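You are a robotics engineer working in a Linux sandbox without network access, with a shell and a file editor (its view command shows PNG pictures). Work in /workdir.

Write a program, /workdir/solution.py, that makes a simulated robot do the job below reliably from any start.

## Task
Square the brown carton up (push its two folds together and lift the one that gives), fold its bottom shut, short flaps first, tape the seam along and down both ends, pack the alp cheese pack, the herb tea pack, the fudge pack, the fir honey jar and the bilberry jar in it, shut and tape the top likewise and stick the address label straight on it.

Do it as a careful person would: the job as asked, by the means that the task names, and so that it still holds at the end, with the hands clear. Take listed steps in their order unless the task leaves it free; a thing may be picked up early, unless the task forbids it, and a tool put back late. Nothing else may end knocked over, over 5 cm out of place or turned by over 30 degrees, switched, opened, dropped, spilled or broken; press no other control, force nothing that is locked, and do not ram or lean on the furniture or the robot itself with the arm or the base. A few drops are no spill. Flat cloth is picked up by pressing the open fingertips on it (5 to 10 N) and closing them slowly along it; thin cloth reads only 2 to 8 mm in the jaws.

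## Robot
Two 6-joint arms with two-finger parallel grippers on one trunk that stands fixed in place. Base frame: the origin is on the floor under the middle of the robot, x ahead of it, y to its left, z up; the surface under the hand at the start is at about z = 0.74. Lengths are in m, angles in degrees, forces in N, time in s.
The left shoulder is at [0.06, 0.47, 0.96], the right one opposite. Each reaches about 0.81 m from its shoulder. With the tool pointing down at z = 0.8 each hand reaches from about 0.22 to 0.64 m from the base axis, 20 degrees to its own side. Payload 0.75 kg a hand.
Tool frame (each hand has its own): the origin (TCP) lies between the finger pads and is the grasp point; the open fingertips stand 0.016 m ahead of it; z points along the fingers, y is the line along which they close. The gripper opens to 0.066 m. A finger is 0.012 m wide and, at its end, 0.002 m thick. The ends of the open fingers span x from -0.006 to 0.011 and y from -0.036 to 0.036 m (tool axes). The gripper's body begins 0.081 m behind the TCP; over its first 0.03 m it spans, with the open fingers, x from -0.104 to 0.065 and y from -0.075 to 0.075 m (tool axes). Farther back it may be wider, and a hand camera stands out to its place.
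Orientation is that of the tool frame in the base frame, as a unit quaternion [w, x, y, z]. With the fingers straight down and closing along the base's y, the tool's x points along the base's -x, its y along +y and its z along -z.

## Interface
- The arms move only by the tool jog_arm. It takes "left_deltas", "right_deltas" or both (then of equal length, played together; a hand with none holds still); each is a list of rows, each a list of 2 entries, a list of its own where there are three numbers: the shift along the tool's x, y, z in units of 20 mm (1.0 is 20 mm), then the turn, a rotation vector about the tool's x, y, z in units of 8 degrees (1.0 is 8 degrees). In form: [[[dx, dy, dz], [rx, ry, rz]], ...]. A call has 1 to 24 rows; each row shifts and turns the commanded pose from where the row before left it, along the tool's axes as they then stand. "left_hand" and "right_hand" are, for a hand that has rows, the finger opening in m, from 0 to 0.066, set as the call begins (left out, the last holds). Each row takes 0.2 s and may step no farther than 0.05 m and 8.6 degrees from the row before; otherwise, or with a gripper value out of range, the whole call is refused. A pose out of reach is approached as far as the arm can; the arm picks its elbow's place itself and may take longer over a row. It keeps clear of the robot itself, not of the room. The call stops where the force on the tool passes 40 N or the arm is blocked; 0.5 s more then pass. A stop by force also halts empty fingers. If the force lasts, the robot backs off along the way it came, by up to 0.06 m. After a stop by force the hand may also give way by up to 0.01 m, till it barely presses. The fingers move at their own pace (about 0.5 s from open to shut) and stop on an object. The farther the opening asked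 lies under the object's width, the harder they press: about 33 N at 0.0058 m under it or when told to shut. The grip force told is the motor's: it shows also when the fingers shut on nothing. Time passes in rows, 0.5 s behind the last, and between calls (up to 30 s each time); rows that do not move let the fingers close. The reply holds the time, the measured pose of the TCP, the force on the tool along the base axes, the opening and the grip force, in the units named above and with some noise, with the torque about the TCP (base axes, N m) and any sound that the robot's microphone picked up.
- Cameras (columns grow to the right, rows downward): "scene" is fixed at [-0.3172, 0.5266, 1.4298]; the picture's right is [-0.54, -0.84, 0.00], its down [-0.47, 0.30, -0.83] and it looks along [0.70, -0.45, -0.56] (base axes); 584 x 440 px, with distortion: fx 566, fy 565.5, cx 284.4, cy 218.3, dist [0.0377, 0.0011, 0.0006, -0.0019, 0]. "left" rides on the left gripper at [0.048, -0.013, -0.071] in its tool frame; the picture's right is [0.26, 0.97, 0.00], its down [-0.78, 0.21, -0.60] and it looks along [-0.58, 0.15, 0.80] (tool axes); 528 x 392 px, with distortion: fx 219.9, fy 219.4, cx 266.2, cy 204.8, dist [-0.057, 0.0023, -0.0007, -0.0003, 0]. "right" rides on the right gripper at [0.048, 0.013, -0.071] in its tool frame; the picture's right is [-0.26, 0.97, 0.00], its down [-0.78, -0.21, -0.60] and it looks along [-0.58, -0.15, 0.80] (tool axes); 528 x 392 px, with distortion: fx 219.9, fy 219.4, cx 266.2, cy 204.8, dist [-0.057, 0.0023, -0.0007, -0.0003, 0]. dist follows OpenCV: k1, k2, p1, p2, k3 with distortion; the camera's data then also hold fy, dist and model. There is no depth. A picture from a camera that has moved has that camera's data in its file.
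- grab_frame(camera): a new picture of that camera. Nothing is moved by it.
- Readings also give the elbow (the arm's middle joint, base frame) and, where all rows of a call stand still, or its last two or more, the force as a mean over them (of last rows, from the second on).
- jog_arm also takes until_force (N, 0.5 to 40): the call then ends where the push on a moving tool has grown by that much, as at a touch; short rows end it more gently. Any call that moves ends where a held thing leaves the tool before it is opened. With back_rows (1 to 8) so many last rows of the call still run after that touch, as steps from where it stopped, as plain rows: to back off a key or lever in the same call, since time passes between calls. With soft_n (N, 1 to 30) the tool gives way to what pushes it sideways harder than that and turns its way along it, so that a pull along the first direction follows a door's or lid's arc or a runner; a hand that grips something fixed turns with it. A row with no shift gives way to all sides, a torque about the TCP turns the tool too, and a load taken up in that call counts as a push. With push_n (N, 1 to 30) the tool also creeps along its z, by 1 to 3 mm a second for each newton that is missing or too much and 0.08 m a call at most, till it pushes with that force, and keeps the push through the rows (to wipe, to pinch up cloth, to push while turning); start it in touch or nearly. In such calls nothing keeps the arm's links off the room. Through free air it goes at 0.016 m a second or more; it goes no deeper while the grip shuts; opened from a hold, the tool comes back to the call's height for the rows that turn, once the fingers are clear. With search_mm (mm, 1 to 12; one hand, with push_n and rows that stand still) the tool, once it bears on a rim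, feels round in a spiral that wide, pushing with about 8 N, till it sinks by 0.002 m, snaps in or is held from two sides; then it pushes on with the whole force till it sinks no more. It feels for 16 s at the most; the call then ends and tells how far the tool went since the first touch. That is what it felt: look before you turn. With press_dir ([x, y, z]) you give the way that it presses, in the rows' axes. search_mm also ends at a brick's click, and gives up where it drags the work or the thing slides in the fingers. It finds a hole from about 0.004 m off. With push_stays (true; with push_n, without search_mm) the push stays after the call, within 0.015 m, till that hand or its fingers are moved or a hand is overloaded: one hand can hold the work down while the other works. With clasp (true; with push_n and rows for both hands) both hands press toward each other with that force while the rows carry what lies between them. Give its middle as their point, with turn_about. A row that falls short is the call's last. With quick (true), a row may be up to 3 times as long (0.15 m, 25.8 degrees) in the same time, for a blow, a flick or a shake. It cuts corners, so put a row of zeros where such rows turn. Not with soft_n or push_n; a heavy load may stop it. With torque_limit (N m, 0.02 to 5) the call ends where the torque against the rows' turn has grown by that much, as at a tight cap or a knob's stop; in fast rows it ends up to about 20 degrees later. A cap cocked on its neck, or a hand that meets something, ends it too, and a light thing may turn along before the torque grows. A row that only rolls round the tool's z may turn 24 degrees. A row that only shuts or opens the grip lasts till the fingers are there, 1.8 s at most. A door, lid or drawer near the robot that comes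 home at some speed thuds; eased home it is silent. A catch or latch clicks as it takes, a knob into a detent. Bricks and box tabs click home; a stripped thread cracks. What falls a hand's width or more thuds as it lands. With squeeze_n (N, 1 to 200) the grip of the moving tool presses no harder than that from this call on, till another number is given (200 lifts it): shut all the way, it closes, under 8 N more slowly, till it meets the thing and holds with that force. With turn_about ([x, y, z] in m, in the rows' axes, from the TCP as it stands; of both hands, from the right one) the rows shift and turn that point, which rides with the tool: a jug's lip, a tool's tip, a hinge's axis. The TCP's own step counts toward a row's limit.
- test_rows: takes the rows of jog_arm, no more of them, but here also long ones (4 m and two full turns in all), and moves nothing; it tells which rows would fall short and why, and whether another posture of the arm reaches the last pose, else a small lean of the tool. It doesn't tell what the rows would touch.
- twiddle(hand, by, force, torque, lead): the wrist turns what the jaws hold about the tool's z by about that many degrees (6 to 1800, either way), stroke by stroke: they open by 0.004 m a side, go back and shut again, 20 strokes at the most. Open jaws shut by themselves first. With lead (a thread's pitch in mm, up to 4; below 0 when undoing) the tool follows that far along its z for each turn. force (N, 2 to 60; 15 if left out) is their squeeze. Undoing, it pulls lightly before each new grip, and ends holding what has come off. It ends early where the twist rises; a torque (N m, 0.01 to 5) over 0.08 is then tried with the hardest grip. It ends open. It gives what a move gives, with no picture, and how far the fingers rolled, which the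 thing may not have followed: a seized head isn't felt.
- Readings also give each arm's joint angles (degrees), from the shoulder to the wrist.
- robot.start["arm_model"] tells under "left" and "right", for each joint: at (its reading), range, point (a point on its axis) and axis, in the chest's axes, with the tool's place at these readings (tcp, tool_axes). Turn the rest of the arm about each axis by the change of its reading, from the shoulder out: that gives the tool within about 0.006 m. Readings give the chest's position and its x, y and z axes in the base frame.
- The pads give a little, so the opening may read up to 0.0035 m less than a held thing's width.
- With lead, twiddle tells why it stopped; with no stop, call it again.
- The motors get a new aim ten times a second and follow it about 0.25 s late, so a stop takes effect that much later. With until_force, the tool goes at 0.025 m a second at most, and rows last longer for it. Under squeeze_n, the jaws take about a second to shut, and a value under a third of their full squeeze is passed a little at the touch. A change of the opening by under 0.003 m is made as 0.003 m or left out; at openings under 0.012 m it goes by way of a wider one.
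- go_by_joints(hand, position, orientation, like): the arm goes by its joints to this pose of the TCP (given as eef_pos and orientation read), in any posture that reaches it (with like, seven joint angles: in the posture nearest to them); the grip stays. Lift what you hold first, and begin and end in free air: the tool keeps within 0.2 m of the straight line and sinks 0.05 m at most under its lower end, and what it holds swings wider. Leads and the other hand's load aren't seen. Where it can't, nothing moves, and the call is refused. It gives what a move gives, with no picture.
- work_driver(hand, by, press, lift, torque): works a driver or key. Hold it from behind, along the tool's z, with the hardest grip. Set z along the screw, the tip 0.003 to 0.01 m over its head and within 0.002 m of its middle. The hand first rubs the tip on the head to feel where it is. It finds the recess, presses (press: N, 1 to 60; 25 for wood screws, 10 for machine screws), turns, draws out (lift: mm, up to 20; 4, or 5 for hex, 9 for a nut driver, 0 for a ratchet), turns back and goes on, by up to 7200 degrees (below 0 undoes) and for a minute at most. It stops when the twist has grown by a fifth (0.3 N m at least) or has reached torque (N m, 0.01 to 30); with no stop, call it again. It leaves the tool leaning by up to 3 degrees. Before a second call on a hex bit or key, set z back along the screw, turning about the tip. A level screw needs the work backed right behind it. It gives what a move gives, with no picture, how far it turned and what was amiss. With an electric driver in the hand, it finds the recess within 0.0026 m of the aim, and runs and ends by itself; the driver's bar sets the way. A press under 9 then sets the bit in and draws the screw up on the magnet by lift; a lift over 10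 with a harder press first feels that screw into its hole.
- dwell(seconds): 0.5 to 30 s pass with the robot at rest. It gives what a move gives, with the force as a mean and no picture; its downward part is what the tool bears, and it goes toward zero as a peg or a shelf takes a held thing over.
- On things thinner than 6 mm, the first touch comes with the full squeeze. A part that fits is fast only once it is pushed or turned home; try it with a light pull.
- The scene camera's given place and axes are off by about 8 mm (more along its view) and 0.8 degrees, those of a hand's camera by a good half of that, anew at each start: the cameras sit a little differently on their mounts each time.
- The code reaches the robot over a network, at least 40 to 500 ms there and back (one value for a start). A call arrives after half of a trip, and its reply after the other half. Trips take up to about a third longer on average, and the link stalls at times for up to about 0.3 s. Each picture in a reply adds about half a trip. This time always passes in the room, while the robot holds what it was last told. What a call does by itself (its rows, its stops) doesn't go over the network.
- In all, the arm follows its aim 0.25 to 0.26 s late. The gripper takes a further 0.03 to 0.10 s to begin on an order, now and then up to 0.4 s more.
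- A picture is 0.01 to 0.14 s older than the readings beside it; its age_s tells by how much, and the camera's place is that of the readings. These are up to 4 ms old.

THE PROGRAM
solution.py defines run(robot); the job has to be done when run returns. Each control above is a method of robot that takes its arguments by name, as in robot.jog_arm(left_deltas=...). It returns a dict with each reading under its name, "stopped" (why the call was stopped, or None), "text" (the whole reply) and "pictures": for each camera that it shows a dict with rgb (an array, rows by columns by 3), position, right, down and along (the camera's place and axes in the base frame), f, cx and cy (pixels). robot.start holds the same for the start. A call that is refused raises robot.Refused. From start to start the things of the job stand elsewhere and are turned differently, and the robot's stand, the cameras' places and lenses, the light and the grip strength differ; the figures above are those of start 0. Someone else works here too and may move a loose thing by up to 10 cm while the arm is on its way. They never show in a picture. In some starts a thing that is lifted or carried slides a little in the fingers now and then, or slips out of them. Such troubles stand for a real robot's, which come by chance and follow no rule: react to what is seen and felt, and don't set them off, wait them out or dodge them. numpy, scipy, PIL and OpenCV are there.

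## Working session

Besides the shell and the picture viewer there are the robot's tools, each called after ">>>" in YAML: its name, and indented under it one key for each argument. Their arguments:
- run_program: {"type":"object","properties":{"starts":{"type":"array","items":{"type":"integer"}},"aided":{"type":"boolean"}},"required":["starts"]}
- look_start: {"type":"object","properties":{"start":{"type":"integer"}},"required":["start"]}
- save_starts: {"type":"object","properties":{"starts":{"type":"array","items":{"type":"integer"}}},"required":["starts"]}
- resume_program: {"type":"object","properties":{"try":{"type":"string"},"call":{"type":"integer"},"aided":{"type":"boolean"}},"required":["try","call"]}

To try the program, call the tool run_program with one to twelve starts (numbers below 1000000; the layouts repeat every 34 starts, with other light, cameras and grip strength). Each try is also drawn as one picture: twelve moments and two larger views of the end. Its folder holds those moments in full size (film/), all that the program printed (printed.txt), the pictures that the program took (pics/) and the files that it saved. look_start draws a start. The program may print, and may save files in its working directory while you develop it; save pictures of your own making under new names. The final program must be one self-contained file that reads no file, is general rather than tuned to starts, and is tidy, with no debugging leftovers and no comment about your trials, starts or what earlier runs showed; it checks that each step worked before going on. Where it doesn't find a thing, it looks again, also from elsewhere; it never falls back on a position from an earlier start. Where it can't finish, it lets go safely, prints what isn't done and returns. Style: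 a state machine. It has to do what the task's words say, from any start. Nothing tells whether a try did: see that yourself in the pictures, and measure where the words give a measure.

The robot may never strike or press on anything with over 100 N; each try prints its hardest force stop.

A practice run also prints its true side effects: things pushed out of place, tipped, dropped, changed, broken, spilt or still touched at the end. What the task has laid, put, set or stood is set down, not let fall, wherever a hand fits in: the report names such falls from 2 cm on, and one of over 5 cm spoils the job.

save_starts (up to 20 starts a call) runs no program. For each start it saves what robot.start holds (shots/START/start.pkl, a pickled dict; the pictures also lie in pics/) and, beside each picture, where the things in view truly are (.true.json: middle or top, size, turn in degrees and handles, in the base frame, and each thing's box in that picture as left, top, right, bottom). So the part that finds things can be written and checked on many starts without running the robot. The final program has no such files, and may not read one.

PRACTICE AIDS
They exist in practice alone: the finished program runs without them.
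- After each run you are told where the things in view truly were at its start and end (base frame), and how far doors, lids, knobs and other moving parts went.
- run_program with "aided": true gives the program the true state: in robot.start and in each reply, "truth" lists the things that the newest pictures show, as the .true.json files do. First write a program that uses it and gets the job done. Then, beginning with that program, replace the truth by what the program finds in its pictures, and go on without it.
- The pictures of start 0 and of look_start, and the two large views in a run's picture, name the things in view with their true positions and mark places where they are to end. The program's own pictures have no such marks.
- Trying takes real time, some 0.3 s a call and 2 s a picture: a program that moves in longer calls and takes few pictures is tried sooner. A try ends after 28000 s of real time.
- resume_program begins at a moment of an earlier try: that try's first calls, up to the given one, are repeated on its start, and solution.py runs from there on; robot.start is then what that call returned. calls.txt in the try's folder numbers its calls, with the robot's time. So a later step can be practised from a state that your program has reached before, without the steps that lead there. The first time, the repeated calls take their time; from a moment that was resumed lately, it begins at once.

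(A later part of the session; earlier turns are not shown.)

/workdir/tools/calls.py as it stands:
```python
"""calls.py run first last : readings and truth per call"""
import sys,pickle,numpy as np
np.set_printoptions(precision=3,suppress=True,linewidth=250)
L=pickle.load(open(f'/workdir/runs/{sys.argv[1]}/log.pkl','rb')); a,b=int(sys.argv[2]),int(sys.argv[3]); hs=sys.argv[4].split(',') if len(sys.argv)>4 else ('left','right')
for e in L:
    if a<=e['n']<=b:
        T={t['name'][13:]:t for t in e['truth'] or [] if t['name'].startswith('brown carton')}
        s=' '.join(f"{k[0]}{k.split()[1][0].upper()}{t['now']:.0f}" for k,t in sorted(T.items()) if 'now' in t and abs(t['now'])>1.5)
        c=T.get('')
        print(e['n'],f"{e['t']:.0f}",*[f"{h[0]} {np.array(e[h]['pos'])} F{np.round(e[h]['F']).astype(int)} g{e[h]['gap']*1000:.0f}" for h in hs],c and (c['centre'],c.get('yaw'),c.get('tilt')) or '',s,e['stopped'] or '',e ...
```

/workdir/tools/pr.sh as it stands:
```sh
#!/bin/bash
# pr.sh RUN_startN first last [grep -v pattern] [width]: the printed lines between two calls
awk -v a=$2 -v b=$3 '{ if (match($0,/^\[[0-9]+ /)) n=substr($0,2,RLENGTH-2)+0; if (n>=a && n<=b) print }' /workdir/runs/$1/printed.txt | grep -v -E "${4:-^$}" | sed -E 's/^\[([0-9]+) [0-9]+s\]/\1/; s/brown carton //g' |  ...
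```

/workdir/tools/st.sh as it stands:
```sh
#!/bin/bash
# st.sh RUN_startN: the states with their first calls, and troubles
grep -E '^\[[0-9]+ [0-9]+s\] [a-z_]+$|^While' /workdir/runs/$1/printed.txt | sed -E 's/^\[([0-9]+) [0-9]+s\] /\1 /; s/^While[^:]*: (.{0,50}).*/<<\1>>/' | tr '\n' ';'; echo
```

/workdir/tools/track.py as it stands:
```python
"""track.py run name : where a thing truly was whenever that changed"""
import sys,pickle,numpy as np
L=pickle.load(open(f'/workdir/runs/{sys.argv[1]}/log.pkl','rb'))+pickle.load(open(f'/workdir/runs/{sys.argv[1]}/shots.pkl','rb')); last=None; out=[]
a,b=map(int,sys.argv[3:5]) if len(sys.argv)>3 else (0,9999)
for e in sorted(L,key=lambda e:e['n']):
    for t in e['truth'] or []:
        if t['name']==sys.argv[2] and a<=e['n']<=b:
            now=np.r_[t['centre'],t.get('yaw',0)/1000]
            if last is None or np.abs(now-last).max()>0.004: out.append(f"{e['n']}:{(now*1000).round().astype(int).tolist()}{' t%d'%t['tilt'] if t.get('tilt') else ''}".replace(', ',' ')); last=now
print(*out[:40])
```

>>> run_program:
  starts: [66,53,32,0,8,14,22,28]
  aided: true

```text
start 66: the program ran to its end; ended at 253 s after 157 calls; force stops 1, the hardest at 44 N; side effects: none; picture: runs/080_start66/film.png
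truly, at the start (base frame, m): brown carton middle [0.468, 0.135, 0.742], turned -90.0 degrees; alp cheese pack middle [0.335, 0.383, 0.761], turned 75.0 degrees; brown carton inside top [0.418, 0.135, 0.828], turned -90.0 degrees; herb tea pack middle [0.421, 0.339, 0.762], turned -91.0 degrees; fudge pack middle [0.627, 0.37, 0.756], turned -62.0 degrees; fir honey jar middle [0.37, 0.483, 0.764], turned 115.0 degrees; bilberry jar middle [0.523, 0.304, 0.764], turned 91.0 degrees; address label middle [0.443, -0.4, 0.815], turned -90.0 degrees; brown carton back bottom flap middle [0.369, -0.035, 0.752], turned to 0.0 degrees (shut 90.0, open 0.0); brown carton back wall middle [0.468, -0.035, 0.752], turned to 178.0 degrees (shut 90.0, open 0.0); brown carton front bottom flap middle [0.369, 0.135, 0.742], turned to 0.0 degrees (shut 90.0, open 0.0); brown carton left bottom flap middle [0.373, 0.17, 0.749], turned to 0.0 degrees (shut 90.0, open 0.0); brown carton back top flap middle [0.567, -0.035, 0.752], turned to 0.0 degrees (shut 90.0, open 0.0); red tape gun middle [0.482, -0.243, 0.769], turned 5.0 degrees; brown carton left wall middle [0.468, 0.17, 0.749], turned to 2.0 degrees (shut 90.0, open 0.0); brown carton front top flap middle [0.567, 0.135, 0.742], turned to 0.0 degrees (shut 90.0, open 0.0)
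truly, at the end (base frame, m): brown carton middle [0.471, -0.029, 0.742], turned -77.0 degrees; alp cheese pack middle [0.335, 0.383, 0.761], turned 75.0 degrees; herb tea pack middle [0.421, 0.339, 0.762], turned -91.0 degrees; fudge pack middle [0.627, 0.37, 0.756], turned -62.0 degrees; fir honey jar middle [0.37, 0.483, 0.764], turned 115.0 degrees; bilberry jar middle [0.523, 0.304, 0.764], turned 91.0 degrees; address label middle [0.443, -0.4, 0.815], turned -90.0 degrees; brown carton back wall middle [0.47, -0.026, 0.915], turned to 89.0 degrees (shut 90.0, open 0.0); brown carton back bottom flap middle [0.374, -0.049, 0.915], turned to 0.1 degrees (shut 90.0, open 0.0); brown carton back top flap middle [0.566, -0.004, 0.915], turned to 0.1 degrees (shut 90.0, open 0.0); brown carton left wall middle [0.443, 0.091, 0.829], turned to 91.0 degrees (shut 90.0, open 0.0); brown carton left bottom flap middle [0.35, 0.069, 0.829], turned to 0.0 degrees (shut 90.0, open 0.0); brown carton right wall middle [0.498, -0.146, 0.829], turned to 91.0 degrees (shut 90.0, open 0.0); brown carton right bottom flap middle [0.405, -0.168, 0.829], turned to -0.0 degrees (shut 90.0, open 0.0); brown carton left top flap middle [0.535, 0.112, 0.829], turned to 0.0 degrees (shut 90.0, open 0.0); brown carton right top flap middle [0.59, -0.125, 0.829], turned to -0.0 degrees (shut 90.0, open 0.0)
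truly, parts that move: brown carton back bottom flap turns from 90 (shut) to 0 (open) degrees: 0 at the start, 0 to 0.1 on the way, 0.1 at the end; brown carton back wall turns from 90 (shut) to 0 (open) degrees: 178 at the start, 45 to 178 on the way, 89 at the end; brown carton front bottom flap turns from 90 (shut) to 0 (open) degrees: 0 at the start, 0 to 0 on the way, 0 at the end; brown carton left bottom flap turns from 90 (shut) to 0 (open) degrees: 0 at the start, 0 to 0 on the way, 0 at the end; brown carton back top flap turns from 90 (shut) to 0 (open) degrees: 0 at the start, 0 to 0.1 on the way, 0.1 at the end; brown carton left wall turns from 90 (shut) to 0 (open) degrees: 2 at the start, 2 to 91.6 on the way, 91 at the end; brown carton front top flap turns from 90 (shut) to 0 (open) degrees: 0 at the start, 0 to 0.1 on the way, 0.1 at the end; brown carton left top flap turns from 90 (shut) to 0 (open) degrees: 0 at the start, 0 to 0 on the way, 0 at the end

start 53: the program ran to its end; ended at 269 s after 157 calls; force stops 0; side effects: none; picture: runs/080_start53/film.png
truly, at the start (base frame, m): brown carton middle [0.454, 0.193, 0.742], turned -85.0 degrees; alp cheese pack middle [0.413, 0.384, 0.761], turned 50.0 degrees; brown carton inside top [0.405, 0.189, 0.828], turned -85.0 degrees; herb tea pack middle [0.594, 0.365, 0.762], turned -34.0 degrees; fudge pack middle [0.616, 0.505, 0.756], turned 20.0 degrees; fir honey jar middle [0.458, 0.491, 0.764], turned 47.0 degrees; bilberry jar middle [0.714, 0.472, 0.764], turned -84.0 degrees; address label middle [0.527, -0.366, 0.815], turned -110.0 degrees; brown carton back bottom flap middle [0.37, 0.015, 0.752], turned to 0.0 degrees (shut 90.0, open 0.0);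 brown carton back wall middle [0.468, 0.023, 0.752], turned to 178.0 degrees (shut 90.0, open 0.0); brown carton front bottom flap middle [0.355, 0.184, 0.742], turned to 0.0 degrees (shut 90.0, open 0.0); brown carton back top flap middle [0.567, 0.032, 0.752], turned to 0.0 degrees (shut 90.0, open 0.0); brown carton left bottom flap middle [0.356, 0.22, 0.749], turned to 0.0 degrees (shut 90.0, open 0.0); brown carton left wall middle [0.451, 0.228, 0.749], turned to 2.0 degrees (shut 90.0, open 0.0); red tape gun middle [0.55, -0.18, 0.769], turned -1.0 degrees; brown carton front top flap middle [0.552, 0.201, 0.742], turned to 0.0 degrees (shut 90.0, open 0.0)
truly, at the end (base frame, m): brown carton middle [0.462, 0.082, 0.742], turned -91.0 degrees; alp cheese pack middle [0.413, 0.384, 0.761], turned 50.0 degrees; herb tea pack middle [0.594, 0.365, 0.762], turned -34.0 degrees; fudge pack middle [0.616, 0.505, 0.756], turned 20.0 degrees; fir honey jar middle [0.458, 0.491, 0.764], turned 47.0 degrees; bilberry jar middle [0.714, 0.472, 0.764], turned -84.0 degrees; address label middle [0.525, -0.368, 0.815], turned -108.0 degrees; brown carton back bottom flap middle [0.363, 0.083, 0.915], turned to 0.5 degrees (shut 90.0, open 0.0); brown carton back wall middle [0.462, 0.081, 0.915], turned to 90.3 degrees (shut 90.0, open 0.0); brown carton left bottom flap middle [0.369, 0.205, 0.829], turned to 0.0 degrees (shut 90.0, open 0.0); brown carton left wall middle [0.464, 0.203, 0.829], turned to 89.7 degrees (shut 90.0, open 0.0); brown carton back top flap middle [0.561, 0.08, 0.915], turned to 0.1 degrees (shut 90.0, open 0.0); brown carton right wall middle [0.46, -0.04, 0.829], turned to 89.7 degrees (shut 90.0, open 0.0); brown carton right bottom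 flap middle [0.365, -0.039, 0.828], turned to -0.1 degrees (shut 90.0, open 0.0); brown carton left top flap middle [0.559, 0.202, 0.829], turned to 0.0 degrees (shut 90.0, open 0.0); brown carton right top flap middle [0.555, -0.042, 0.828], turned to -0.0 degrees (shut 90.0, open 0.0)
truly, parts that move: brown carton back bottom flap turns from 90 (shut) to 0 (open) degrees: 0 at the start, 0 to 0.5 on the way, 0.5 at the end; brown carton back wall turns from 90 (shut) to 0 (open) degrees: 178 at the start, 45 to 178 on the way, 90.3 at the end; brown carton front bottom flap turns from 90 (shut) to 0 (open) degrees: 0 at the start, 0 to 0.4 on the way, 0.4 at the end; brown carton back top flap turns from 90 (shut) to 0 (open) degrees: 0 at the start, 0 to 0.1 on the way, 0.1 at the end; brown carton left bottom flap turns from 90 (shut) to 0 (open) degrees: 0 at the start, 0 to 0 on the way, 0 at the end; brown carton left wall turns from 90 (shut) to 0 (open) degrees: 2 at the start, 2 to 135 on the way, 89.7 at the end; brown carton front top flap turns from 90 (shut) to 0 (open) degrees: 0 at the start, 0 to 0 on the way, 0 at the end; brown carton left top flap turns from 90 (shut) to 0 (open) degrees: 0 at the start, 0 to 0 on the way, 0 at the end

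start 32: the program ran to its end; ended at 273 s after 158 calls; force stops 0; side effects: none; picture: runs/080_start32/film.png
truly, at the start (base frame, m): brown carton middle [0.468, 0.135, 0.742], turned -90.0 degrees; alp cheese pack middle [0.335, 0.383, 0.761], turned 75.0 degrees; brown carton inside top [0.418, 0.135, 0.828], turned -90.0 degrees; herb tea pack middle [0.421, 0.339, 0.762], turned -91.0 degrees; fudge pack middle [0.627, 0.37, 0.756], turned -62.0 degrees; fir honey jar middle [0.37, 0.483, 0.764], turned 115.0 degrees; bilberry jar middle [0.523, 0.304, 0.764], turned 91.0 degrees; address label middle [0.443, -0.4, 0.815], turned -90.0 degrees; brown carton back bottom flap middle [0.369, -0.035, 0.752], turned to 0.0 degrees (shut 90.0, open 0.0); brown carton back wall middle [0.468, -0.035, 0.752], turned to 178.0 degrees (shut 90.0, open 0.0); brown carton front bottom flap middle [0.369, 0.135, 0.742], turned to 0.0 degrees (shut 90.0, open 0.0); brown carton left bottom flap middle [0.373, 0.17, 0.749], turned to 0.0 degrees (shut 90.0, open 0.0); brown carton back top flap middle [0.567, -0.035, 0.752], turned to 0.0 degrees (shut 90.0, open 0.0); brown carton left wall middle [0.468, 0.17, 0.749], turned to 2.0 degrees (shut 90.0, open 0.0); red tape gun middle [0.482, -0.243, 0.769], turned 5.0 degrees; brown carton front top flap middle [0.567, 0.135, 0.742], turned to 0.0 degrees (shut 90.0, open 0.0)
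truly, at the end (base frame, m): brown carton middle [0.478, -0.005, 0.742], turned -73.0 degrees; alp cheese pack middle [0.335, 0.383, 0.761], turned 75.0 degrees; herb tea pack middle [0.421, 0.339, 0.762], turned -91.0 degrees; fudge pack middle [0.627, 0.37, 0.756], turned -62.0 degrees; fir honey jar middle [0.37, 0.483, 0.764], turned 115.0 degrees; bilberry jar middle [0.523, 0.304, 0.764], turned 91.0 degrees; address label middle [0.442, -0.406, 0.815], turned -87.0 degrees; brown carton left wall middle [0.441, 0.113, 0.829], turned to 90.9 degrees (shut 90.0, open 0.0); brown carton left bottom flap middle [0.351, 0.084, 0.829], turned to -0.1 degrees (shut 90.0, open 0.0); brown carton back wall middle [0.477, -0.002, 0.915], turned to 89.1 degrees (shut 90.0, open 0.0); brown carton back bottom flap middle [0.383, -0.032, 0.916], turned to -0.8 degrees (shut 90.0, open 0.0); brown carton left top flap middle [0.532, 0.141, 0.829], turned to -0.5 degrees (shut 90.0, open 0.0); brown carton right wall middle [0.514, -0.12, 0.829], turned to 90.9 degrees (shut 90.0, open 0.0); brown carton right bottom flap middle [0.423, -0.148, 0.829], turned to 0.6 degrees (shut 90.0, open 0.0); brown carton back top flap middle [0.572, 0.027, 0.916], turned to -0.3 degrees (shut 90.0, open 0.0); brown carton right top flap middle [0.604, -0.091, 0.829], turned to 0.7 degrees (shut 90.0, open 0.0)
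truly, parts that move: brown carton back bottom flap turns from 90 (shut) to 0 (open) degrees: 0 at the start, -0.8 to 0 on the way, -0.8 at the end; brown carton back wall turns from 90 (shut) to 0 (open) degrees: 178 at the start, 45 to 178 on the way, 89.1 at the end; brown carton front bottom flap turns from 90 (shut) to 0 (open) degrees: 0 at the start, 0 to 0.5 on the way, 0.5 at the end; brown carton left bottom flap turns from 90 (shut) to 0 (open) degrees: 0 at the start, -0.1 to 0 on the way, -0.1 at the end; brown carton back top flap turns from 90 (shut) to 0 (open) degrees: 0 at the start, -0.3 to 0 on the way, -0.3 at the end; brown carton left wall turns from 90 (shut) to 0 (open) degrees: 2 at the start, 2 to 104.8 on the way, 90.9 at the end; brown carton front top flap turns from 90 (shut) to 0 (open) degrees: 0 at the start, 0 to 0.7 on the way, 0.7 at the end; brown carton left top flap turns from 90 (shut) to 0 (open) degrees: 0 at the start, -0.5 to 0 on the way, -0.5 at the end

start 0: the program ran to its end; ended at 251 s after 154 calls; force stops 0; side effects: none; picture: runs/080_start0/film.png
truly, at the start (base frame, m): brown carton middle [0.387, -0.003, 0.742], turned -63.0 degrees; alp cheese pack middle [0.303, 0.24, 0.761], turned -24.0 degrees; brown carton inside top [0.342, -0.026, 0.828], turned -63.0 degrees; herb tea pack middle [0.356, 0.435, 0.762], turned -78.0 degrees; fudge pack middle [0.427, 0.233, 0.756], turned 44.0 degrees; fir honey jar middle [0.523, 0.209, 0.764], turned 104.0 degrees; bilberry jar middle [0.3, 0.335, 0.764], turned -164.0 degrees; address label middle [0.483, -0.588, 0.815], turned -68.0 degrees; brown carton left bottom flap middle [0.286, -0.016, 0.749], turned to 0.0 degrees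 (shut 90.0, open 0.0); brown carton front bottom flap middle [0.299, -0.049, 0.742], turned to 0.0 degrees (shut 90.0, open 0.0); brown carton left wall middle [0.37, 0.028, 0.749], turned to 2.0 degrees (shut 90.0, open 0.0); brown carton back bottom flap middle [0.376, -0.2, 0.752], turned to 0.0 degrees (shut 90.0, open 0.0); brown carton back wall middle [0.464, -0.154, 0.752], turned to 178.0 degrees (shut 90.0, open 0.0); brown carton left top flap middle [0.455, 0.071, 0.749], turned to 0.0 degrees (shut 90.0, open 0.0); brown carton front top flap middle [0.474, 0.042, 0.742], turned to 0.0 degrees (shut 90.0, open 0.0); brown carton back top flap middle [0.552, -0.109, 0.752], turned to 0.0 degrees (shut 90.0, open 0.0)
truly, at the end (base frame, m): brown carton middle [0.447, -0.067, 0.742], turned -83.0 degrees; alp cheese pack middle [0.303, 0.24, 0.761], turned -24.0 degrees; herb tea pack middle [0.356, 0.435, 0.762], turned -78.0 degrees; fudge pack middle [0.418, 0.245, 0.756], turned 50.0 degrees; fir honey jar middle [0.523, 0.209, 0.764], turned 104.0 degrees; bilberry jar middle [0.3, 0.335, 0.764], turned -164.0 degrees; address label middle [0.483, -0.588, 0.815], turned -68.0 degrees; brown carton back wall middle [0.447, -0.064, 0.915], turned to 89.0 degrees (shut 90.0, open 0.0); brown carton back bottom flap middle [0.349, -0.077, 0.915], turned to 0.0 degrees (shut 90.0, open 0.0); brown carton right wall middle [0.463, -0.187, 0.829], turned to 91.0 degrees (shut 90.0, open 0.0); brown carton back top flap middle [0.545, -0.051, 0.915], turned to 0.0 degrees (shut 90.0, open 0.0); brown carton left wall middle [0.431, 0.055, 0.829], turned to 91.0 degrees (shut 90.0, open 0.0); brown carton left bottom flap middle [0.337, 0.043, 0.829],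 turned to -0.0 degrees (shut 90.0, open 0.0); brown carton right bottom flap middle [0.369, -0.199, 0.829], turned to -0.0 degrees (shut 90.0, open 0.0); brown carton right top flap middle [0.557, -0.174, 0.829], turned to -0.0 degrees (shut 90.0, open 0.0); brown carton left top flap middle [0.525, 0.067, 0.829], turned to 0.0 degrees (shut 90.0, open 0.0)
truly, parts that move: brown carton left bottom flap turns from 90 (shut) to 0 (open) degrees: 0 at the start, 0 to 0 on the way, -0 at the end; brown carton front bottom flap turns from 90 (shut) to 0 (open) degrees: 0 at the start, 0 to 0.9 on the way, 0.4 at the end; brown carton left wall turns from 90 (shut) to 0 (open) degrees: 2 at the start, 2 to 135 on the way, 91 at the end; brown carton back bottom flap turns from 90 (shut) to 0 (open) degrees: 0 at the start, 0 to 0 on the way, 0 at the end; brown carton back wall turns from 90 (shut) to 0 (open) degrees: 178 at the start, 45 to 178 on the way, 89 at the end; brown carton left top flap turns from 90 (shut) to 0 (open) degrees: 0 at the start, 0 to 0 on the way, 0 at the end; brown carton front top flap turns from 90 (shut) to 0 (open) degrees: 0 at the start, 0 to 0 on the way, 0 at the end; brown carton back top flap turns from 90 (shut) to 0 (open) degrees: 0 at the start, 0 to 0 on the way, 0 at the end

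start 8: the program ran to its end; ended at 338 s after 204 calls; force stops 0; side effects: none; picture: runs/080_start8/film.png
truly, at the start (base frame, m): brown carton middle [0.307, -0.055, 0.742], turned -59.0 degrees; alp cheese pack middle [0.343, 0.34, 0.761], turned 3.0 degrees; brown carton inside top [0.265, -0.081, 0.828], turned -59.0 degrees; herb tea pack middle [0.582, 0.154, 0.762], turned -50.0 degrees; fudge pack middle [0.334, 0.189, 0.756], turned 69.0 degrees; fir honey jar middle [0.227, 0.194, 0.764], turned -135.0 degrees; bilberry jar middle [0.426, 0.223, 0.764], turned -172.0 degrees; address label middle [0.289, -0.568, 0.815], turned -72.0 degrees; brown carton back wall middle [0.395, -0.201, 0.752], turned to 178.0 degrees (shut 90.0, open 0.0); brown carton back top flap middle [0.479, -0.15, 0.752], turned to 0.0 degrees (shut 90.0, open 0.0); brown carton back bottom flap middle [0.31, -0.252, 0.752], turned to 0.0 degrees (shut 90.0, open 0.0); red tape gun middle [0.469, -0.379, 0.769], turned 10.0 degrees; brown carton left top flap middle [0.371, 0.024, 0.749], turned to 0.0 degrees (shut 90.0, open 0.0); brown carton front top flap middle [0.392, -0.004, 0.742], turned to 0.0 degrees (shut 90.0, open 0.0); brown carton left wall middle [0.289, -0.025, 0.749], turned to 2.0 degrees (shut 90.0, open 0.0); brown carton front bottom flap middle [0.222, -0.106, 0.742], turned to 0.0 degrees (shut 90.0, open 0.0)
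truly, at the end (base frame, m): brown carton middle [0.44, -0.041, 0.742], turned -95.0 degrees; alp cheese pack middle [0.343, 0.34, 0.761], turned 3.0 degrees; herb tea pack middle [0.593, 0.177, 0.762], turned -27.0 degrees; fudge pack middle [0.511, 0.344, 0.756], turned 61.0 degrees; bilberry jar middle [0.426, 0.223, 0.764], turned -172.0 degrees; address label middle [0.289, -0.568, 0.815], turned -72.0 degrees; brown carton back wall middle [0.441, -0.038, 0.915], turned to 89.1 degrees (shut 90.0, open 0.0); brown carton back bottom flap middle [0.342, -0.029, 0.915], turned to 0.0 degrees (shut 90.0, open 0.0); brown carton left bottom flap middle [0.357, 0.09, 0.829], turned to -0.0 degrees (shut 90.0, open 0.0); brown carton left wall middle [0.451, 0.082, 0.829], turned to 90.9 degrees (shut 90.0, open 0.0); brown carton back top flap middle [0.539, -0.047, 0.915], turned to 0.0 degrees (shut 90.0, open 0.0); brown carton right wall middle [0.43, -0.161, 0.829], turned to 90.9 degrees (shut 90.0, open 0.0); brown carton right bottom flap middle [0.335, -0.153, 0.829], turned to 0.0 degrees (shut 90.0, open 0.0); brown carton right top flap middle [0.524, -0.169, 0.829], turned to 0.0 degrees (shut 90.0, open 0.0); brown carton left top flap middle [0.546, 0.073, 0.829], turned to 0.3 degrees (shut 90.0, open 0.0); brown carton front bottom flap middle [0.342, -0.032, 0.742], turned to 0.4 degrees (shut 90.0, open 0.0)
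truly, parts that move: brown carton back wall turns from 90 (shut) to 0 (open) degrees: 178 at the start, 45 to 178 on the way, 89.1 at the end; brown carton back top flap turns from 90 (shut) to 0 (open) degrees: 0 at the start, 0 to 0 on the way, 0 at the end; brown carton back bottom flap turns from 90 (shut) to 0 (open) degrees: 0 at the start, 0 to 0 on the way, 0 at the end; brown carton left top flap turns from 90 (shut) to 0 (open) degrees: 0 at the start, 0 to 0.3 on the way, 0.3 at the end; brown carton front top flap turns from 90 (shut) to 0 (open) degrees: 0 at the start, 0 to 0.1 on the way, 0.1 at the end; brown carton left wall turns from 90 (shut) to 0 (open) degrees: 2 at the start, 2 to 135 on the way, 90.9 at the end; brown carton front bottom flap turns from 90 (shut) to 0 (open) degrees: 0 at the start, 0 to 0.5 on the way, 0.4 at the end; brown carton left bottom flap turns from 90 (shut) to 0 (open) degrees: 0 at the start, 0 to 0 on the way, -0 at the end

start 14: the program ran to its end; ended at 286 s after 157 calls; force stops 0; side effects: none; picture: runs/080_start14/film.png
truly, at the start (base frame, m): brown carton middle [0.418, 0.185, 0.742], turned -90.0 degrees; alp cheese pack middle [0.325, 0.599, 0.761], turned 145.0 degrees; brown carton inside top [0.368, 0.185, 0.828], turned -90.0 degrees; herb tea pack middle [0.349, 0.374, 0.762], turned -170.0 degrees; fudge pack middle [0.542, 0.551, 0.756], turned 47.0 degrees; fir honey jar middle [0.304, 0.496, 0.764], turned -117.0 degrees; bilberry jar middle [0.449, 0.589, 0.764], turned -148.0 degrees; address label middle [0.393, -0.35, 0.815], turned -90.0 degrees; brown carton back bottom flap middle [0.319, 0.015, 0.752], turned to 0.0 degrees (shut 90.0, open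 0.0); brown carton back wall middle [0.418, 0.015, 0.752], turned to 178.0 degrees (shut 90.0, open 0.0); brown carton back top flap middle [0.517, 0.015, 0.752], turned to 0.0 degrees (shut 90.0, open 0.0); red tape gun middle [0.432, -0.193, 0.769], turned 5.0 degrees; brown carton front bottom flap middle [0.319, 0.185, 0.742], turned to 0.0 degrees (shut 90.0, open 0.0); brown carton left bottom flap middle [0.323, 0.22, 0.749], turned to 0.0 degrees (shut 90.0, open 0.0); brown carton left wall middle [0.418, 0.22, 0.749], turned to 2.0 degrees (shut 90.0, open 0.0); brown carton front top flap middle [0.517, 0.185, 0.742], turned to 0.0 degrees (shut 90.0, open 0.0)
truly, at the end (base frame, m): brown carton middle [0.427, 0.009, 0.742], turned -101.0 degrees; alp cheese pack middle [0.325, 0.599, 0.761], turned 145.0 degrees; herb tea pack middle [0.349, 0.374, 0.762], turned -170.0 degrees; fudge pack middle [0.542, 0.551, 0.756], turned 47.0 degrees; fir honey jar middle [0.304, 0.496, 0.764], turned -117.0 degrees; bilberry jar middle [0.449, 0.589, 0.764], turned -148.0 degrees; address label middle [0.393, -0.354, 0.815], turned -92.0 degrees; brown carton back wall middle [0.428, 0.013, 0.915], turned to 88.9 degrees (shut 90.0, open 0.0); brown carton back bottom flap middle [0.331, 0.031, 0.915], turned to 0.1 degrees (shut 90.0, open 0.0); brown carton back top flap middle [0.525, -0.006, 0.915], turned to 0.1 degrees (shut 90.0, open 0.0); brown carton left bottom flap middle [0.357, 0.148, 0.829], turned to 0.0 degrees (shut 90.0, open 0.0); brown carton left wall middle [0.45, 0.131, 0.829], turned to 91.1 degrees (shut 90.0, open 0.0); brown carton right wall middle [0.405, -0.109, 0.829], turned to 91.1 degrees (shut 90.0, open 0.0); brown carton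 right bottom flap middle [0.312, -0.091, 0.829], turned to -0.0 degrees (shut 90.0, open 0.0); brown carton right top flap middle [0.498, -0.126, 0.829], turned to -0.0 degrees (shut 90.0, open 0.0); brown carton left top flap middle [0.543, 0.113, 0.829], turned to 0.0 degrees (shut 90.0, open 0.0)
truly, parts that move: brown carton back bottom flap turns from 90 (shut) to 0 (open) degrees: 0 at the start, 0 to 0.1 on the way, 0.1 at the end; brown carton back wall turns from 90 (shut) to 0 (open) degrees: 178 at the start, 45 to 178 on the way, 88.9 at the end; brown carton back top flap turns from 90 (shut) to 0 (open) degrees: 0 at the start, 0 to 0.1 on the way, 0.1 at the end; brown carton front bottom flap turns from 90 (shut) to 0 (open) degrees: 0 at the start, 0 to 0 on the way, 0 at the end; brown carton left bottom flap turns from 90 (shut) to 0 (open) degrees: 0 at the start, 0 to 0 on the way, 0 at the end; brown carton left wall turns from 90 (shut) to 0 (open) degrees: 2 at the start, 2 to 91.6 on the way, 91.1 at the end; brown carton front top flap turns from 90 (shut) to 0 (open) degrees: 0 at the start, 0 to 0 on the way, 0 at the end; brown carton left top flap turns from 90 (shut) to 0 (open) degrees: 0 at the start, 0 to 0 on the way, 0 at the end

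start 22: the program ran to its end; ended at 444 s after 277 calls; force stops 2, the hardest at 40 N; side effects: none; picture: runs/080_start22/film.png
truly, at the start (base frame, m): brown carton middle [0.328, 0.112, 0.742], turned -76.0 degrees; alp cheese pack middle [0.325, 0.362, 0.761], turned -92.0 degrees; brown carton inside top [0.28, 0.1, 0.828], turned -76.0 degrees; herb tea pack middle [0.451, 0.348, 0.762], turned -125.0 degrees; fudge pack middle [0.576, 0.248, 0.756], turned -133.0 degrees; fir honey jar middle [0.348, 0.476, 0.764], turned -121.0 degrees; bilberry jar middle [0.474, 0.474, 0.764], turned 60.0 degrees; address label middle [0.301, -0.423, 0.815], turned -79.0 degrees; brown carton back wall middle [0.369, -0.053, 0.752], turned to 178.0 degrees (shut 90.0, open 0.0); brown carton back top flap middle [0.465, -0.03, 0.752], turned to 0.0 degrees (shut 90.0, open 0.0); brown carton back bottom flap middle [0.273, -0.077, 0.752], turned to 0.0 degrees (shut 90.0, open 0.0); brown carton left wall middle [0.32, 0.146, 0.749], turned to 2.0 degrees (shut 90.0, open 0.0); brown carton front top flap middle [0.424, 0.135, 0.742], turned to 0.0 degrees (shut 90.0, open 0.0); brown carton front bottom flap middle [0.232, 0.088, 0.742], turned to 0.0 degrees (shut 90.0, open 0.0); brown carton right bottom flap middle [0.285, -0.11, 0.745], turned to -0.0 degrees (shut 90.0, open 0.0); brown carton left top flap middle [0.412, 0.168, 0.749], turned to 0.0 degrees (shut 90.0, open 0.0)
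truly, at the end (base frame, m): brown carton middle [0.42, -0.038, 0.742], turned -97.0 degrees; alp cheese pack middle [0.325, 0.362, 0.761], turned -92.0 degrees; herb tea pack middle [0.451, 0.348, 0.762], turned -125.0 degrees; fudge pack middle [0.576, 0.248, 0.756], turned -133.0 degrees; fir honey jar middle [0.348, 0.476, 0.764], turned -121.0 degrees; bilberry jar middle [0.474, 0.474, 0.764], turned 60.0 degrees; address label middle [0.308, -0.434, 0.815], turned -90.0 degrees; brown carton back wall middle [0.42, -0.035, 0.915], turned to 89.1 degrees (shut 90.0, open 0.0); brown carton back bottom flap middle [0.322, -0.023, 0.916], turned to -0.6 degrees (shut 90.0, open 0.0); brown carton left bottom flap middle [0.341, 0.097, 0.829], turned to -0.6 degrees (shut 90.0, open 0.0); brown carton back top flap middle [0.518, -0.047, 0.916], turned to -0.3 degrees (shut 90.0, open 0.0); brown carton left wall middle [0.435, 0.085, 0.829], turned to 90.9 degrees (shut 90.0, open 0.0); brown carton right wall middle [0.405, -0.157, 0.829], turned to 90.9 degrees (shut 90.0, open 0.0); brown carton right bottom flap middle [0.311, -0.145, 0.829], turned to 0.8 degrees (shut 90.0, open 0.0); brown carton right top flap middle [0.5, -0.168, 0.829], turned to 0.7 degrees (shut 90.0, open 0.0); brown carton left top flap middle [0.529, 0.074, 0.829], turned to -0.7 degrees (shut 90.0, open 0.0)
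truly, parts that move: brown carton back wall turns from 90 (shut) to 0 (open) degrees: 178 at the start, 45 to 178 on the way, 89.1 at the end; brown carton back top flap turns from 90 (shut) to 0 (open) degrees: 0 at the start, -1.2 to 0 on the way, -0.3 at the end; brown carton back bottom flap turns from 90 (shut) to 0 (open) degrees: 0 at the start, -1.2 to 0 on the way, -0.6 at the end; brown carton left wall turns from 90 (shut) to 0 (open) degrees: 2 at the start, 2 to 135 on the way, 90.9 at the end; brown carton front top flap turns from 90 (shut) to 0 (open) degrees: 0 at the start, 0 to 0.6 on the way, 0.6 at the end; brown carton front bottom flap turns from 90 (shut) to 0 (open) degrees: 0 at the start, 0 to 1.2 on the way, 0.7 at the end; brown carton right bottom flap turns from 90 (shut) to 0 (open) degrees: -0 at the start, -0 to 7.1 on the way, 0.8 at the end; brown carton left top flap turns from 90 (shut) to 0 (open) degrees: 0 at the start, -0.7 to 0 on the way, -0.7 at the end

start 28: the program ran to its end; ended at 271 s after 171 calls; force stops 1, the hardest at 44 N; side effects: none; picture: runs/080_start28/film.png
truly, at the start (base frame, m): brown carton middle [0.319, 0.145, 0.742], turned -77.0 degrees; alp cheese pack middle [0.241, 0.441, 0.761], turned -57.0 degrees; brown carton inside top [0.271, 0.134, 0.828], turned -77.0 degrees; herb tea pack middle [0.343, 0.351, 0.762], turned 94.0 degrees; fudge pack middle [0.527, 0.327, 0.756], turned -37.0 degrees; fir honey jar middle [0.378, 0.475, 0.764], turned 175.0 degrees; bilberry jar middle [0.47, 0.528, 0.764], turned 154.0 degrees; address label middle [0.358, -0.372, 0.815], turned -88.0 degrees; brown carton back bottom flap middle [0.261, -0.042, 0.752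], turned to 0.0 degrees (shut 90.0, open 0.0); brown carton back wall middle [0.357, -0.02, 0.752], turned to 178.0 degrees (shut 90.0, open 0.0); brown carton front bottom flap middle [0.223, 0.123, 0.742], turned to 0.0 degrees (shut 90.0, open 0.0); brown carton left bottom flap middle [0.219, 0.159, 0.749], turned to 0.0 degrees (shut 90.0, open 0.0); brown carton left wall middle [0.311, 0.18, 0.749], turned to 2.0 degrees (shut 90.0, open 0.0); brown carton back top flap middle [0.453, 0.002, 0.752], turned to 0.0 degrees (shut 90.0, open 0.0); brown carton front top flap middle [0.415, 0.167, 0.742], turned to 0.0 degrees (shut 90.0, open 0.0); brown carton left top flap middle [0.404, 0.201, 0.749], turned to 0.0 degrees (shut 90.0, open 0.0)
truly, at the end (base frame, m): brown carton middle [0.442, 0.026, 0.742], turned -95.0 degrees; alp cheese pack middle [0.241, 0.441, 0.761], turned -57.0 degrees; herb tea pack middle [0.343, 0.351, 0.762], turned 94.0 degrees; fudge pack middle [0.527, 0.331, 0.756], turned -35.0 degrees; fir honey jar middle [0.378, 0.475, 0.764], turned 175.0 degrees; bilberry jar middle [0.47, 0.528, 0.764], turned 154.0 degrees; address label middle [0.356, -0.382, 0.815], turned -85.0 degrees; brown carton back wall middle [0.443, 0.029, 0.915], turned to 89.0 degrees (shut 90.0, open 0.0); brown carton back bottom flap middle [0.344, 0.038, 0.915], turned to 0.0 degrees (shut 90.0, open 0.0); brown carton back top flap middle [0.541, 0.02, 0.915], turned to 0.0 degrees (shut 90.0, open 0.0); brown carton left bottom flap middle [0.36, 0.158, 0.829], turned to 0.0 degrees (shut 90.0, open 0.0); brown carton right wall middle [0.431, -0.094, 0.829], turned to 91.0 degrees (shut 90.0, open 0.0); brown carton left wall middle [0.454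, 0.149, 0.829], turned to 91.0 degrees (shut 90.0, open 0.0); brown carton right bottom flap middle [0.337, -0.085, 0.829], turned to -0.0 degrees (shut 90.0, open 0.0); brown carton right top flap middle [0.526, -0.103, 0.829], turned to -0.0 degrees (shut 90.0, open 0.0); brown carton left top flap middle [0.549, 0.14, 0.829], turned to 0.0 degrees (shut 90.0, open 0.0)
truly, parts that move: brown carton back bottom flap turns from 90 (shut) to 0 (open) degrees: 0 at the start, 0 to 0 on the way, 0 at the end; brown carton back wall turns from 90 (shut) to 0 (open) degrees: 178 at the start, 45 to 178 on the way, 89 at the end; brown carton front bottom flap turns from 90 (shut) to 0 (open) degrees: 0 at the start, 0 to 0.2 on the way, 0.1 at the end; brown carton left bottom flap turns from 90 (shut) to 0 (open) degrees: 0 at the start, 0 to 0 on the way, 0 at the end; brown carton left wall turns from 90 (shut) to 0 (open) degrees: 2 at the start, 2 to 135 on the way, 91 at the end; brown carton back top flap turns from 90 (shut) to 0 (open) degrees: 0 at the start, 0 to 0 on the way, 0 at the end; brown carton front top flap turns from 90 (shut) to 0 (open) degrees: 0 at the start, 0 to 0 on the way, 0 at the end; brown carton left top flap turns from 90 (shut) to 0 (open) degrees: 0 at the start, 0 to 0 on the way, 0 at the end
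```

```bash
cd /workdir; for s in 66 53 32 0 8 14 22 28; do echo "== $s"; bash tools/st.sh 080_start$s; grep -E "\] (table|ahead|lag|press|right high)" runs/080_start$s/printed.txt | sed -E 's/ [0-9]+s\]/]/; s/([0-9]\.[0-9]{4})[0-9]+/\1/g' | tr '\n' ' ' | cut -c1-1100; echo; done
```

```text
== 66
0 survey;40 gather;40 make_room;77 square;<<the arm stopped: stopped in row 6 (right hand): th>>;114 make_room;121 square;153 true_up;157 end;
[88] table [0 0 0] [0 0 0.001] [91] right high 0.0040 [95] ahead -0.0002 0.0001 [0.497 -0.141 0.757] [99] lag 0.0022 28.7 [105] press 6 [6.3 0.3 8.6] [106] press 10 [3.1 -1.2 12.6] [132] table [0 0 0.001] [0 0 0] [135] right high -0.0008 [137] ahead 0.0004 -0.0032 [0.513 -0.145 0.756] [141] lag -0.0002 30.5 [147] press 6 [5.8 0.3 10.9] [148] press 10 [4.6 -1 12.2] 

== 53
0 survey;40 gather;40 make_room;79 square;<<forced.>>;115 make_room;122 square;153 true_up;157 end;
[90] table [0 0 -0] [0 0 -0.002] [93] right high 0.0013 [95] ahead -0.0064 0.0024 [0.461 -0.074 0.755] [99] lag 0.0028 28.5 [105] press 6 [3.1 1.3 9.3] [106] press 10 [4.1 0 13 ] [131] table [0 0 0] [0 0 0] [134] right high 0.0007 [136] ahead -0.0049 3.3752e-05 [0.491 -0.108 0.757] [140] lag -0.001 31.3 [146] press 6 [4.5 0.5 7.7] [147] press 9 [4.4 -0.3 9.6] [148] press 13 [2.9 -1.9 16.8] 

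== 32
0 survey;40 gather;40 make_room;79 square;<<forced.>>;117 make_room;124 square;154 true_up;158 end;
[90] table [0 0 0.001] [0 0 0.002] [93] right high 0.0081 [97] ahead 0.0045 -0.0042 [0.533 -0.138 0.76 ] [101] lag 0.0025 28.7 [107] press 6 [2.3 -0.4 6.4] [108] press 9 [9.1 0.5 13.1] [109] press 13 [3.3 -2.2 13.8] [133] table [0 0 0.001] [0 0 0] [136] right high -0.0007 [138] ahead -0.0004 -0.0008 [0.537 -0.169 0.758] [142] lag 0.001 29.9 [148] press 6 [6.6 0.9 9.6] [149] press 10 [8.9 -0.1 14.5] 

== 0
0 survey;41 gather;41 make_room;78 square;<<forced.>>;113 make_room;120 square;150 true_up;154 end;
[89] table [0 0 0.003] [0 0 0.001] [92] right high 0.0025 [94] ahead 0.0011 -0.0004 [0.478 -0.294 0.76 ] [98] lag 0.0 30.3 [104] press 6 [-0.9 -2.1 10 ] [105] press 10 [3.2 -0.8 18 ] [129] table [0 0 0.003] [0 0 0] [132] right high 0.0012 [134] ahead -0.0025 -0.0002 [0.494 -0.284 0.757] [138] lag 0.0003 30.1 [144] press 6 [-3.1 -3.9 11.7] [145] press 10 [1 -1.9 18.2] 

== 8
0 survey;39 gather;<<the fudge pack has been moved.>>;50 gather;91 make_room;129 square;<<forced.>>;163 make_room;170 square;200 true_up;204 end;
[139] table [0 0 0.002] [0 0 0.001] [142] right high 0.0007 [144] ahead -0.0034 -0.0015 [0.442 -0.28 0.758] [148] lag 0.0002 30.7 [154] press 6 [-0.6 -2.3 10.7] [155] press 10 [0.3 -2.4 16.8] [179] table [0 0 0.002] [0 0 0] [182] right high -0.0003 [184] ahead -0.0050 0.0004 [0.441 -0.241 0.758] [188] lag -0.0006 31.3 [194] press 6 [0.6 -1.5 11.9] [195] press 10 [0.3 -4 21.4] 

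== 14
0 survey;40 gather;40 make_room;77 square;<<forced.>>;112 make_room;119 square;153 true_up;157 end;
[87] table [0 0 0] [0 0 0.001] [90] right high 0.0019 [92] ahead -0.0018 0.0031 [0.424 -0.069 0.759] [96] lag 0.0009 29.2 [102] press 6 [3.3 1.1 8.5] [103] press 10 [3.4 -1.8 14.3] [131] table [0 0 0] [0 0 0] [134] right high 0.0006 [136] ahead -0.0029 0.0024 [0.423 -0.117 0.758] [140] lag -0.0006 31.6 [146] press 6 [2.4 -0.4 6.8] [147] press 9 [2.2 -2.5 12.3] [148] press 13 [2 -4 17.6] 

== 22
0 survey;40 gather;40 make_room;77 square;<<forced.>>;113 make_room;120 square;<<the arm stopped: stopped in row 12 (right hand): t>>;132 make_room;139 square;<<a finger missed its fold.>>;161 make_room;<<the tape gun has been moved.>>;176 make_room;<<the arm stopped: stopped in row 10 (right hand): t>>;201 make_room;239 square;273 true_up;277 end;
[88] table [0 0 0] [0 0 -0.001] [91] right high 0.0003 [93] ahead -0.0024 0.0034 [0.359 -0.141 0.758] [97] lag -0.0006 30.5 [103] press 6 [2.7 0.2 7.2] [104] press 9 [2.1 -1.1 11 ] [105] press 13 [3 -2.5 17.1] [150] table [0 0 0.001] [0 0 0] [153] right high 0.0072 [157] ahead 0.0092 0.0120 [0.361 -0.175 0.759] [250] table [0 0 0] [0 0 -0.002] [253] right high -0.0003 [255] ahead -0.0045 -0.0003 [0.421 -0.198 0.754] [259] lag -0.0025 33.1 [265] press 6 [-0.9 -1.7 8.4] [266] press 9 [0.5 -1.3 12.1] [267] press 13 [1.7 -2.8 21.3] 

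== 28
0 survey;40 gather;40 make_room;93 square;<<the arm stopped: stopped in row 6 (right hand): th>>;130 make_room;137 square;167 true_up;171 end;
[105] table [0 0 0.002] [0 0 0.001] [108] right high 0.0012 [110] ahead -0.0011 0.0015 [0.436 -0.088 0.758] [114] lag 0.0014 29.2 [120] press 6 [2.7 0 7.9] [121] press 9 [4.6 0.3 12.2] [122] press 13 [2.6 -3.8 16.6] [145] table [0 0 0.002] [0 0 0] [148] right high -7.1535e-05 [150] ahead -0.0034 -0.0012 [0.436 -0.099 0.756] [154] lag -0.0015 31.8 [160] press 6 [2.6 -0.3 6.7] [161] press 9 [3 -0.6 12.5] [162] press 13 [4.5 -1.3 18.2] 
```

```bash
cd /workdir && bash tools/pr.sh 080_start22 113 240 'press|^$' 170 | cut -c1-170 | head -40; python3 tools/calls.py 080_start22 124 131 left,right | cut -c1-200;  python3 tools/calls.py 080_start22 192 200 right | cut -c1-200; python3 tools/track.py 080_start22 'red tape gun'
```

```text
113 make_room
116 thing tape gun [0.537 -0.345 -6.699] ([0.392, -0.273, 0.769], -6.0)
120 box [0.443 -0.002 0.828] az 65 sh 93 [0 0 0 -0] sup 0.24 | true [0.412 -0.025 0.786] az 68 up -0.12 bW142 lW38 rW38
120 box [0.441 -0.004 0.828] az 66 sh 94 [-0 0 0 -0] sup 0.25 | true [0.412 -0.025 0.786] az 68 up -0.12 bW142 lW38 rW38
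120 flat [0.416 -0.034 -22.817] 0.35
120 box [0.444 -0.049 0.748] az 66 sh 4 [0 0 0 0] sup 0.42 | true [0.412 -0.025 0.786] az 68 up -0.12 bW142 lW38 rW38
120 box [0.444 -0.049 0.747] az 66 sh 4 [0 0 0 0] sup 0.43 | true [0.412 -0.025 0.786] az 68 up -0.12 bW142 lW38 rW38
120 box [0.421 -0.021 0.795] az 67 sh 38 [-0 -0 -0 0] sup 0.91 | true [0.412 -0.025 0.786] az 68 up -0.12 bW142 lW38 rW38
120 box [0.422 -0.02 0.795] az 67 sh 38 [0 -0 -0 0] sup 0.91 | true [0.412 -0.025 0.786] az 68 up -0.12 bW142 lW38 rW38
120 square
120 dict_values([(0, 26, 20, 180), (0, 0, 0, 0, 4)])
124 confirm carton [0 0] 0.8 151
While trying to square the carton up: the arm stopped: stopped in row 12 (right hand): the force on the tool passed its limit at 40 N (the readings are from after the sto
128 TROUBLE [('square', 1742), ('move', 435), ('play', 402)]
132 make_room
135 thing tape gun [0.535 -0.354 -7.416] ([0.392, -0.281, 0.769], -7.0)
139 box [0.405 -0.006 0.788] az 68 sh 33 [0 -0 -0 0] sup 0.50 | true [0.415 -0.025 0.758] az 69 up -0.03 bW160 lW20 rT2 rW20
139 box [0.409 -0.01 0.785] az 68 sh 30 [0 -0 -0 0] sup 0.51 | true [0.415 -0.025 0.758] az 69 up -0.03 bW160 lW20 rT2 rW20
139 flat [0.448 -0.039 -12.255] 0.28
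139 box [0.422 -0.025 0.773] az 69 sh 21 [0 -0 -0 -0] sup 0.81 | true [0.415 -0.025 0.758] az 69 up -0.03 bW160 lW20 rT2 rW20
139 box [0.422 -0.024 0.773] az 69 sh 21 [0 -0 -1 0] sup 0.89 | true [0.415 -0.025 0.758] az 69 up -0.03 bW160 lW20 rT2 rW20
139 square
139 dict_values([(0, 35, 20, 180), (0, 0, 0, 0, 4)])
143 confirm carton [0.001 0.001] 0.54 188
150 table [0 0 0.001] [0 0 0]
153 right high 0.007238611207987966
157 ahead 0.009271573209453371 0.012049704928017877 [0.361 -0.175 0.759]
While trying to square the carton up: a finger missed its fold.
157 TROUBLE [('square', 1748), ('<genexpr>', 1748), ('gives', 1711)]
161 make_room
164 thing tape gun [0.541 -0.372 -0.523] ([0.389, -0.307, 0.769], -14.0)
168 box [0.409 -0.031 0.759] az 70 sh 11 [0 -0 0 -0] sup 0.64 | true [0.422 -0.015 0.728] az 72 up 0.10 bW176 lW4 rW4
168 box [0.414 -0.036 0.749] az 72 sh 5 [0 0 -0 0] sup 0.88 | true [0.422 -0.015 0.728] az 72 up 0.10 bW176 lW4 rW4
172 confirm tape gun [0 0] 0.18 592
While trying to make room for squaring: the tape gun has been moved.
172 TROUBLE [('make_room', 1651), ('shift_gun', 1597), ('take_gun', 1604)]
176 make_room
179 thing tape gun False ([0.389, -0.307, 0.769], -14.0)
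185 thing tape gun [0.525 -0.394 -13.569] ([0.389, -0.307, 0.769], -14.0)
188 thing tape gun [0.523 -0.396 -13.868] ([0.389, -0.307, 0.769], -14.0)
125 198 l [0.493 0.207 0.817] F[ 1 -2 -3] g0 r [ 0.336 -0.205  0.942] F[2 2 0] g66 ([0.443, 0.046, 0.742], -113.0, 0) bW142 lW38 rW38  
126 199 l [0.496 0.205 0.822] F[ 1  0 -2] g0 r [ 0.336 -0.205  0.942] F[ 2  2 -1] g66 ([0.443, 0.046, 0.742], -113.0, 0) bW142 lW38 rW38  
127 201 l [0.499 0.175 0.766] F[-4  2  2] g0 r [ 0.348 -0.183  0.875] F[-2 -1  1] g66 ([0.443, 0.046, 0.742], -113.0, 0) bW142 lW38 rW38  
128 205 l [0.505 0.181 0.767] F[0 3 1] g0 r [ 0.346 -0.201  0.8  ] F[1 1 5] g63 ([0.447, 0.062, 0.757], -111.0, 8) bW177 lB-6 lW3 rT2 rW3 stopped in row 12 (right hand): the force on the tool passed i
129 206 l [0.513 0.188 0.776] F[-1  0 -2] g0 r [ 0.346 -0.201  0.8  ] F[1 1 2] g63 ([0.447, 0.063, 0.764], -110.0, 10) bW174 lW6 rT2 rW6  
130 208 l [0.509 0.207 0.849] F[ 0 -1 -3] g0 r [ 0.343 -0.206  0.878] F[-1  1 -3] g62 ([0.447, 0.055, 0.742], -111.0, 0) bW160 lW20 rT2 rW20  
131 209 l [0.51  0.206 0.849] F[ 0  0 -3] g0 r [ 0.343 -0.206  0.879] F[ 0 -1 -3] g62 ([0.447, 0.055, 0.742], -111.0, 0) bW160 lW20 rT2 rW20  
193 312 r [ 0.336 -0.311  0.855] F[ 3  2 -1] g55  bW176 lW4 rW4  
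197 315 r [ 0.342 -0.299  0.784] F[1 5 2] g54  bW176 lW4 rW4 stopped in row 10 (right hand): the force on the tool passed its limit at 40 N (the readings are from after the stop); the commanded pose i
198 316 r [ 0.342 -0.299  0.784] F[1 4 0] g54  bW176 lW4 rW4  
199 318 r [ 0.34  -0.302  0.866] F[ 0  0 -4] g52  bW176 lW4 rW4  
200 319 r [ 0.34  -0.302  0.866] F[ 0  0 -3] g52  bW176 lW4 rW4  
1:[413 -234 769 0] 54:[393 -273 769 -6] 130:[392 -281 769 -7] 154:[389 -306 769 -13] 215:[446 -326 769 -14]
```

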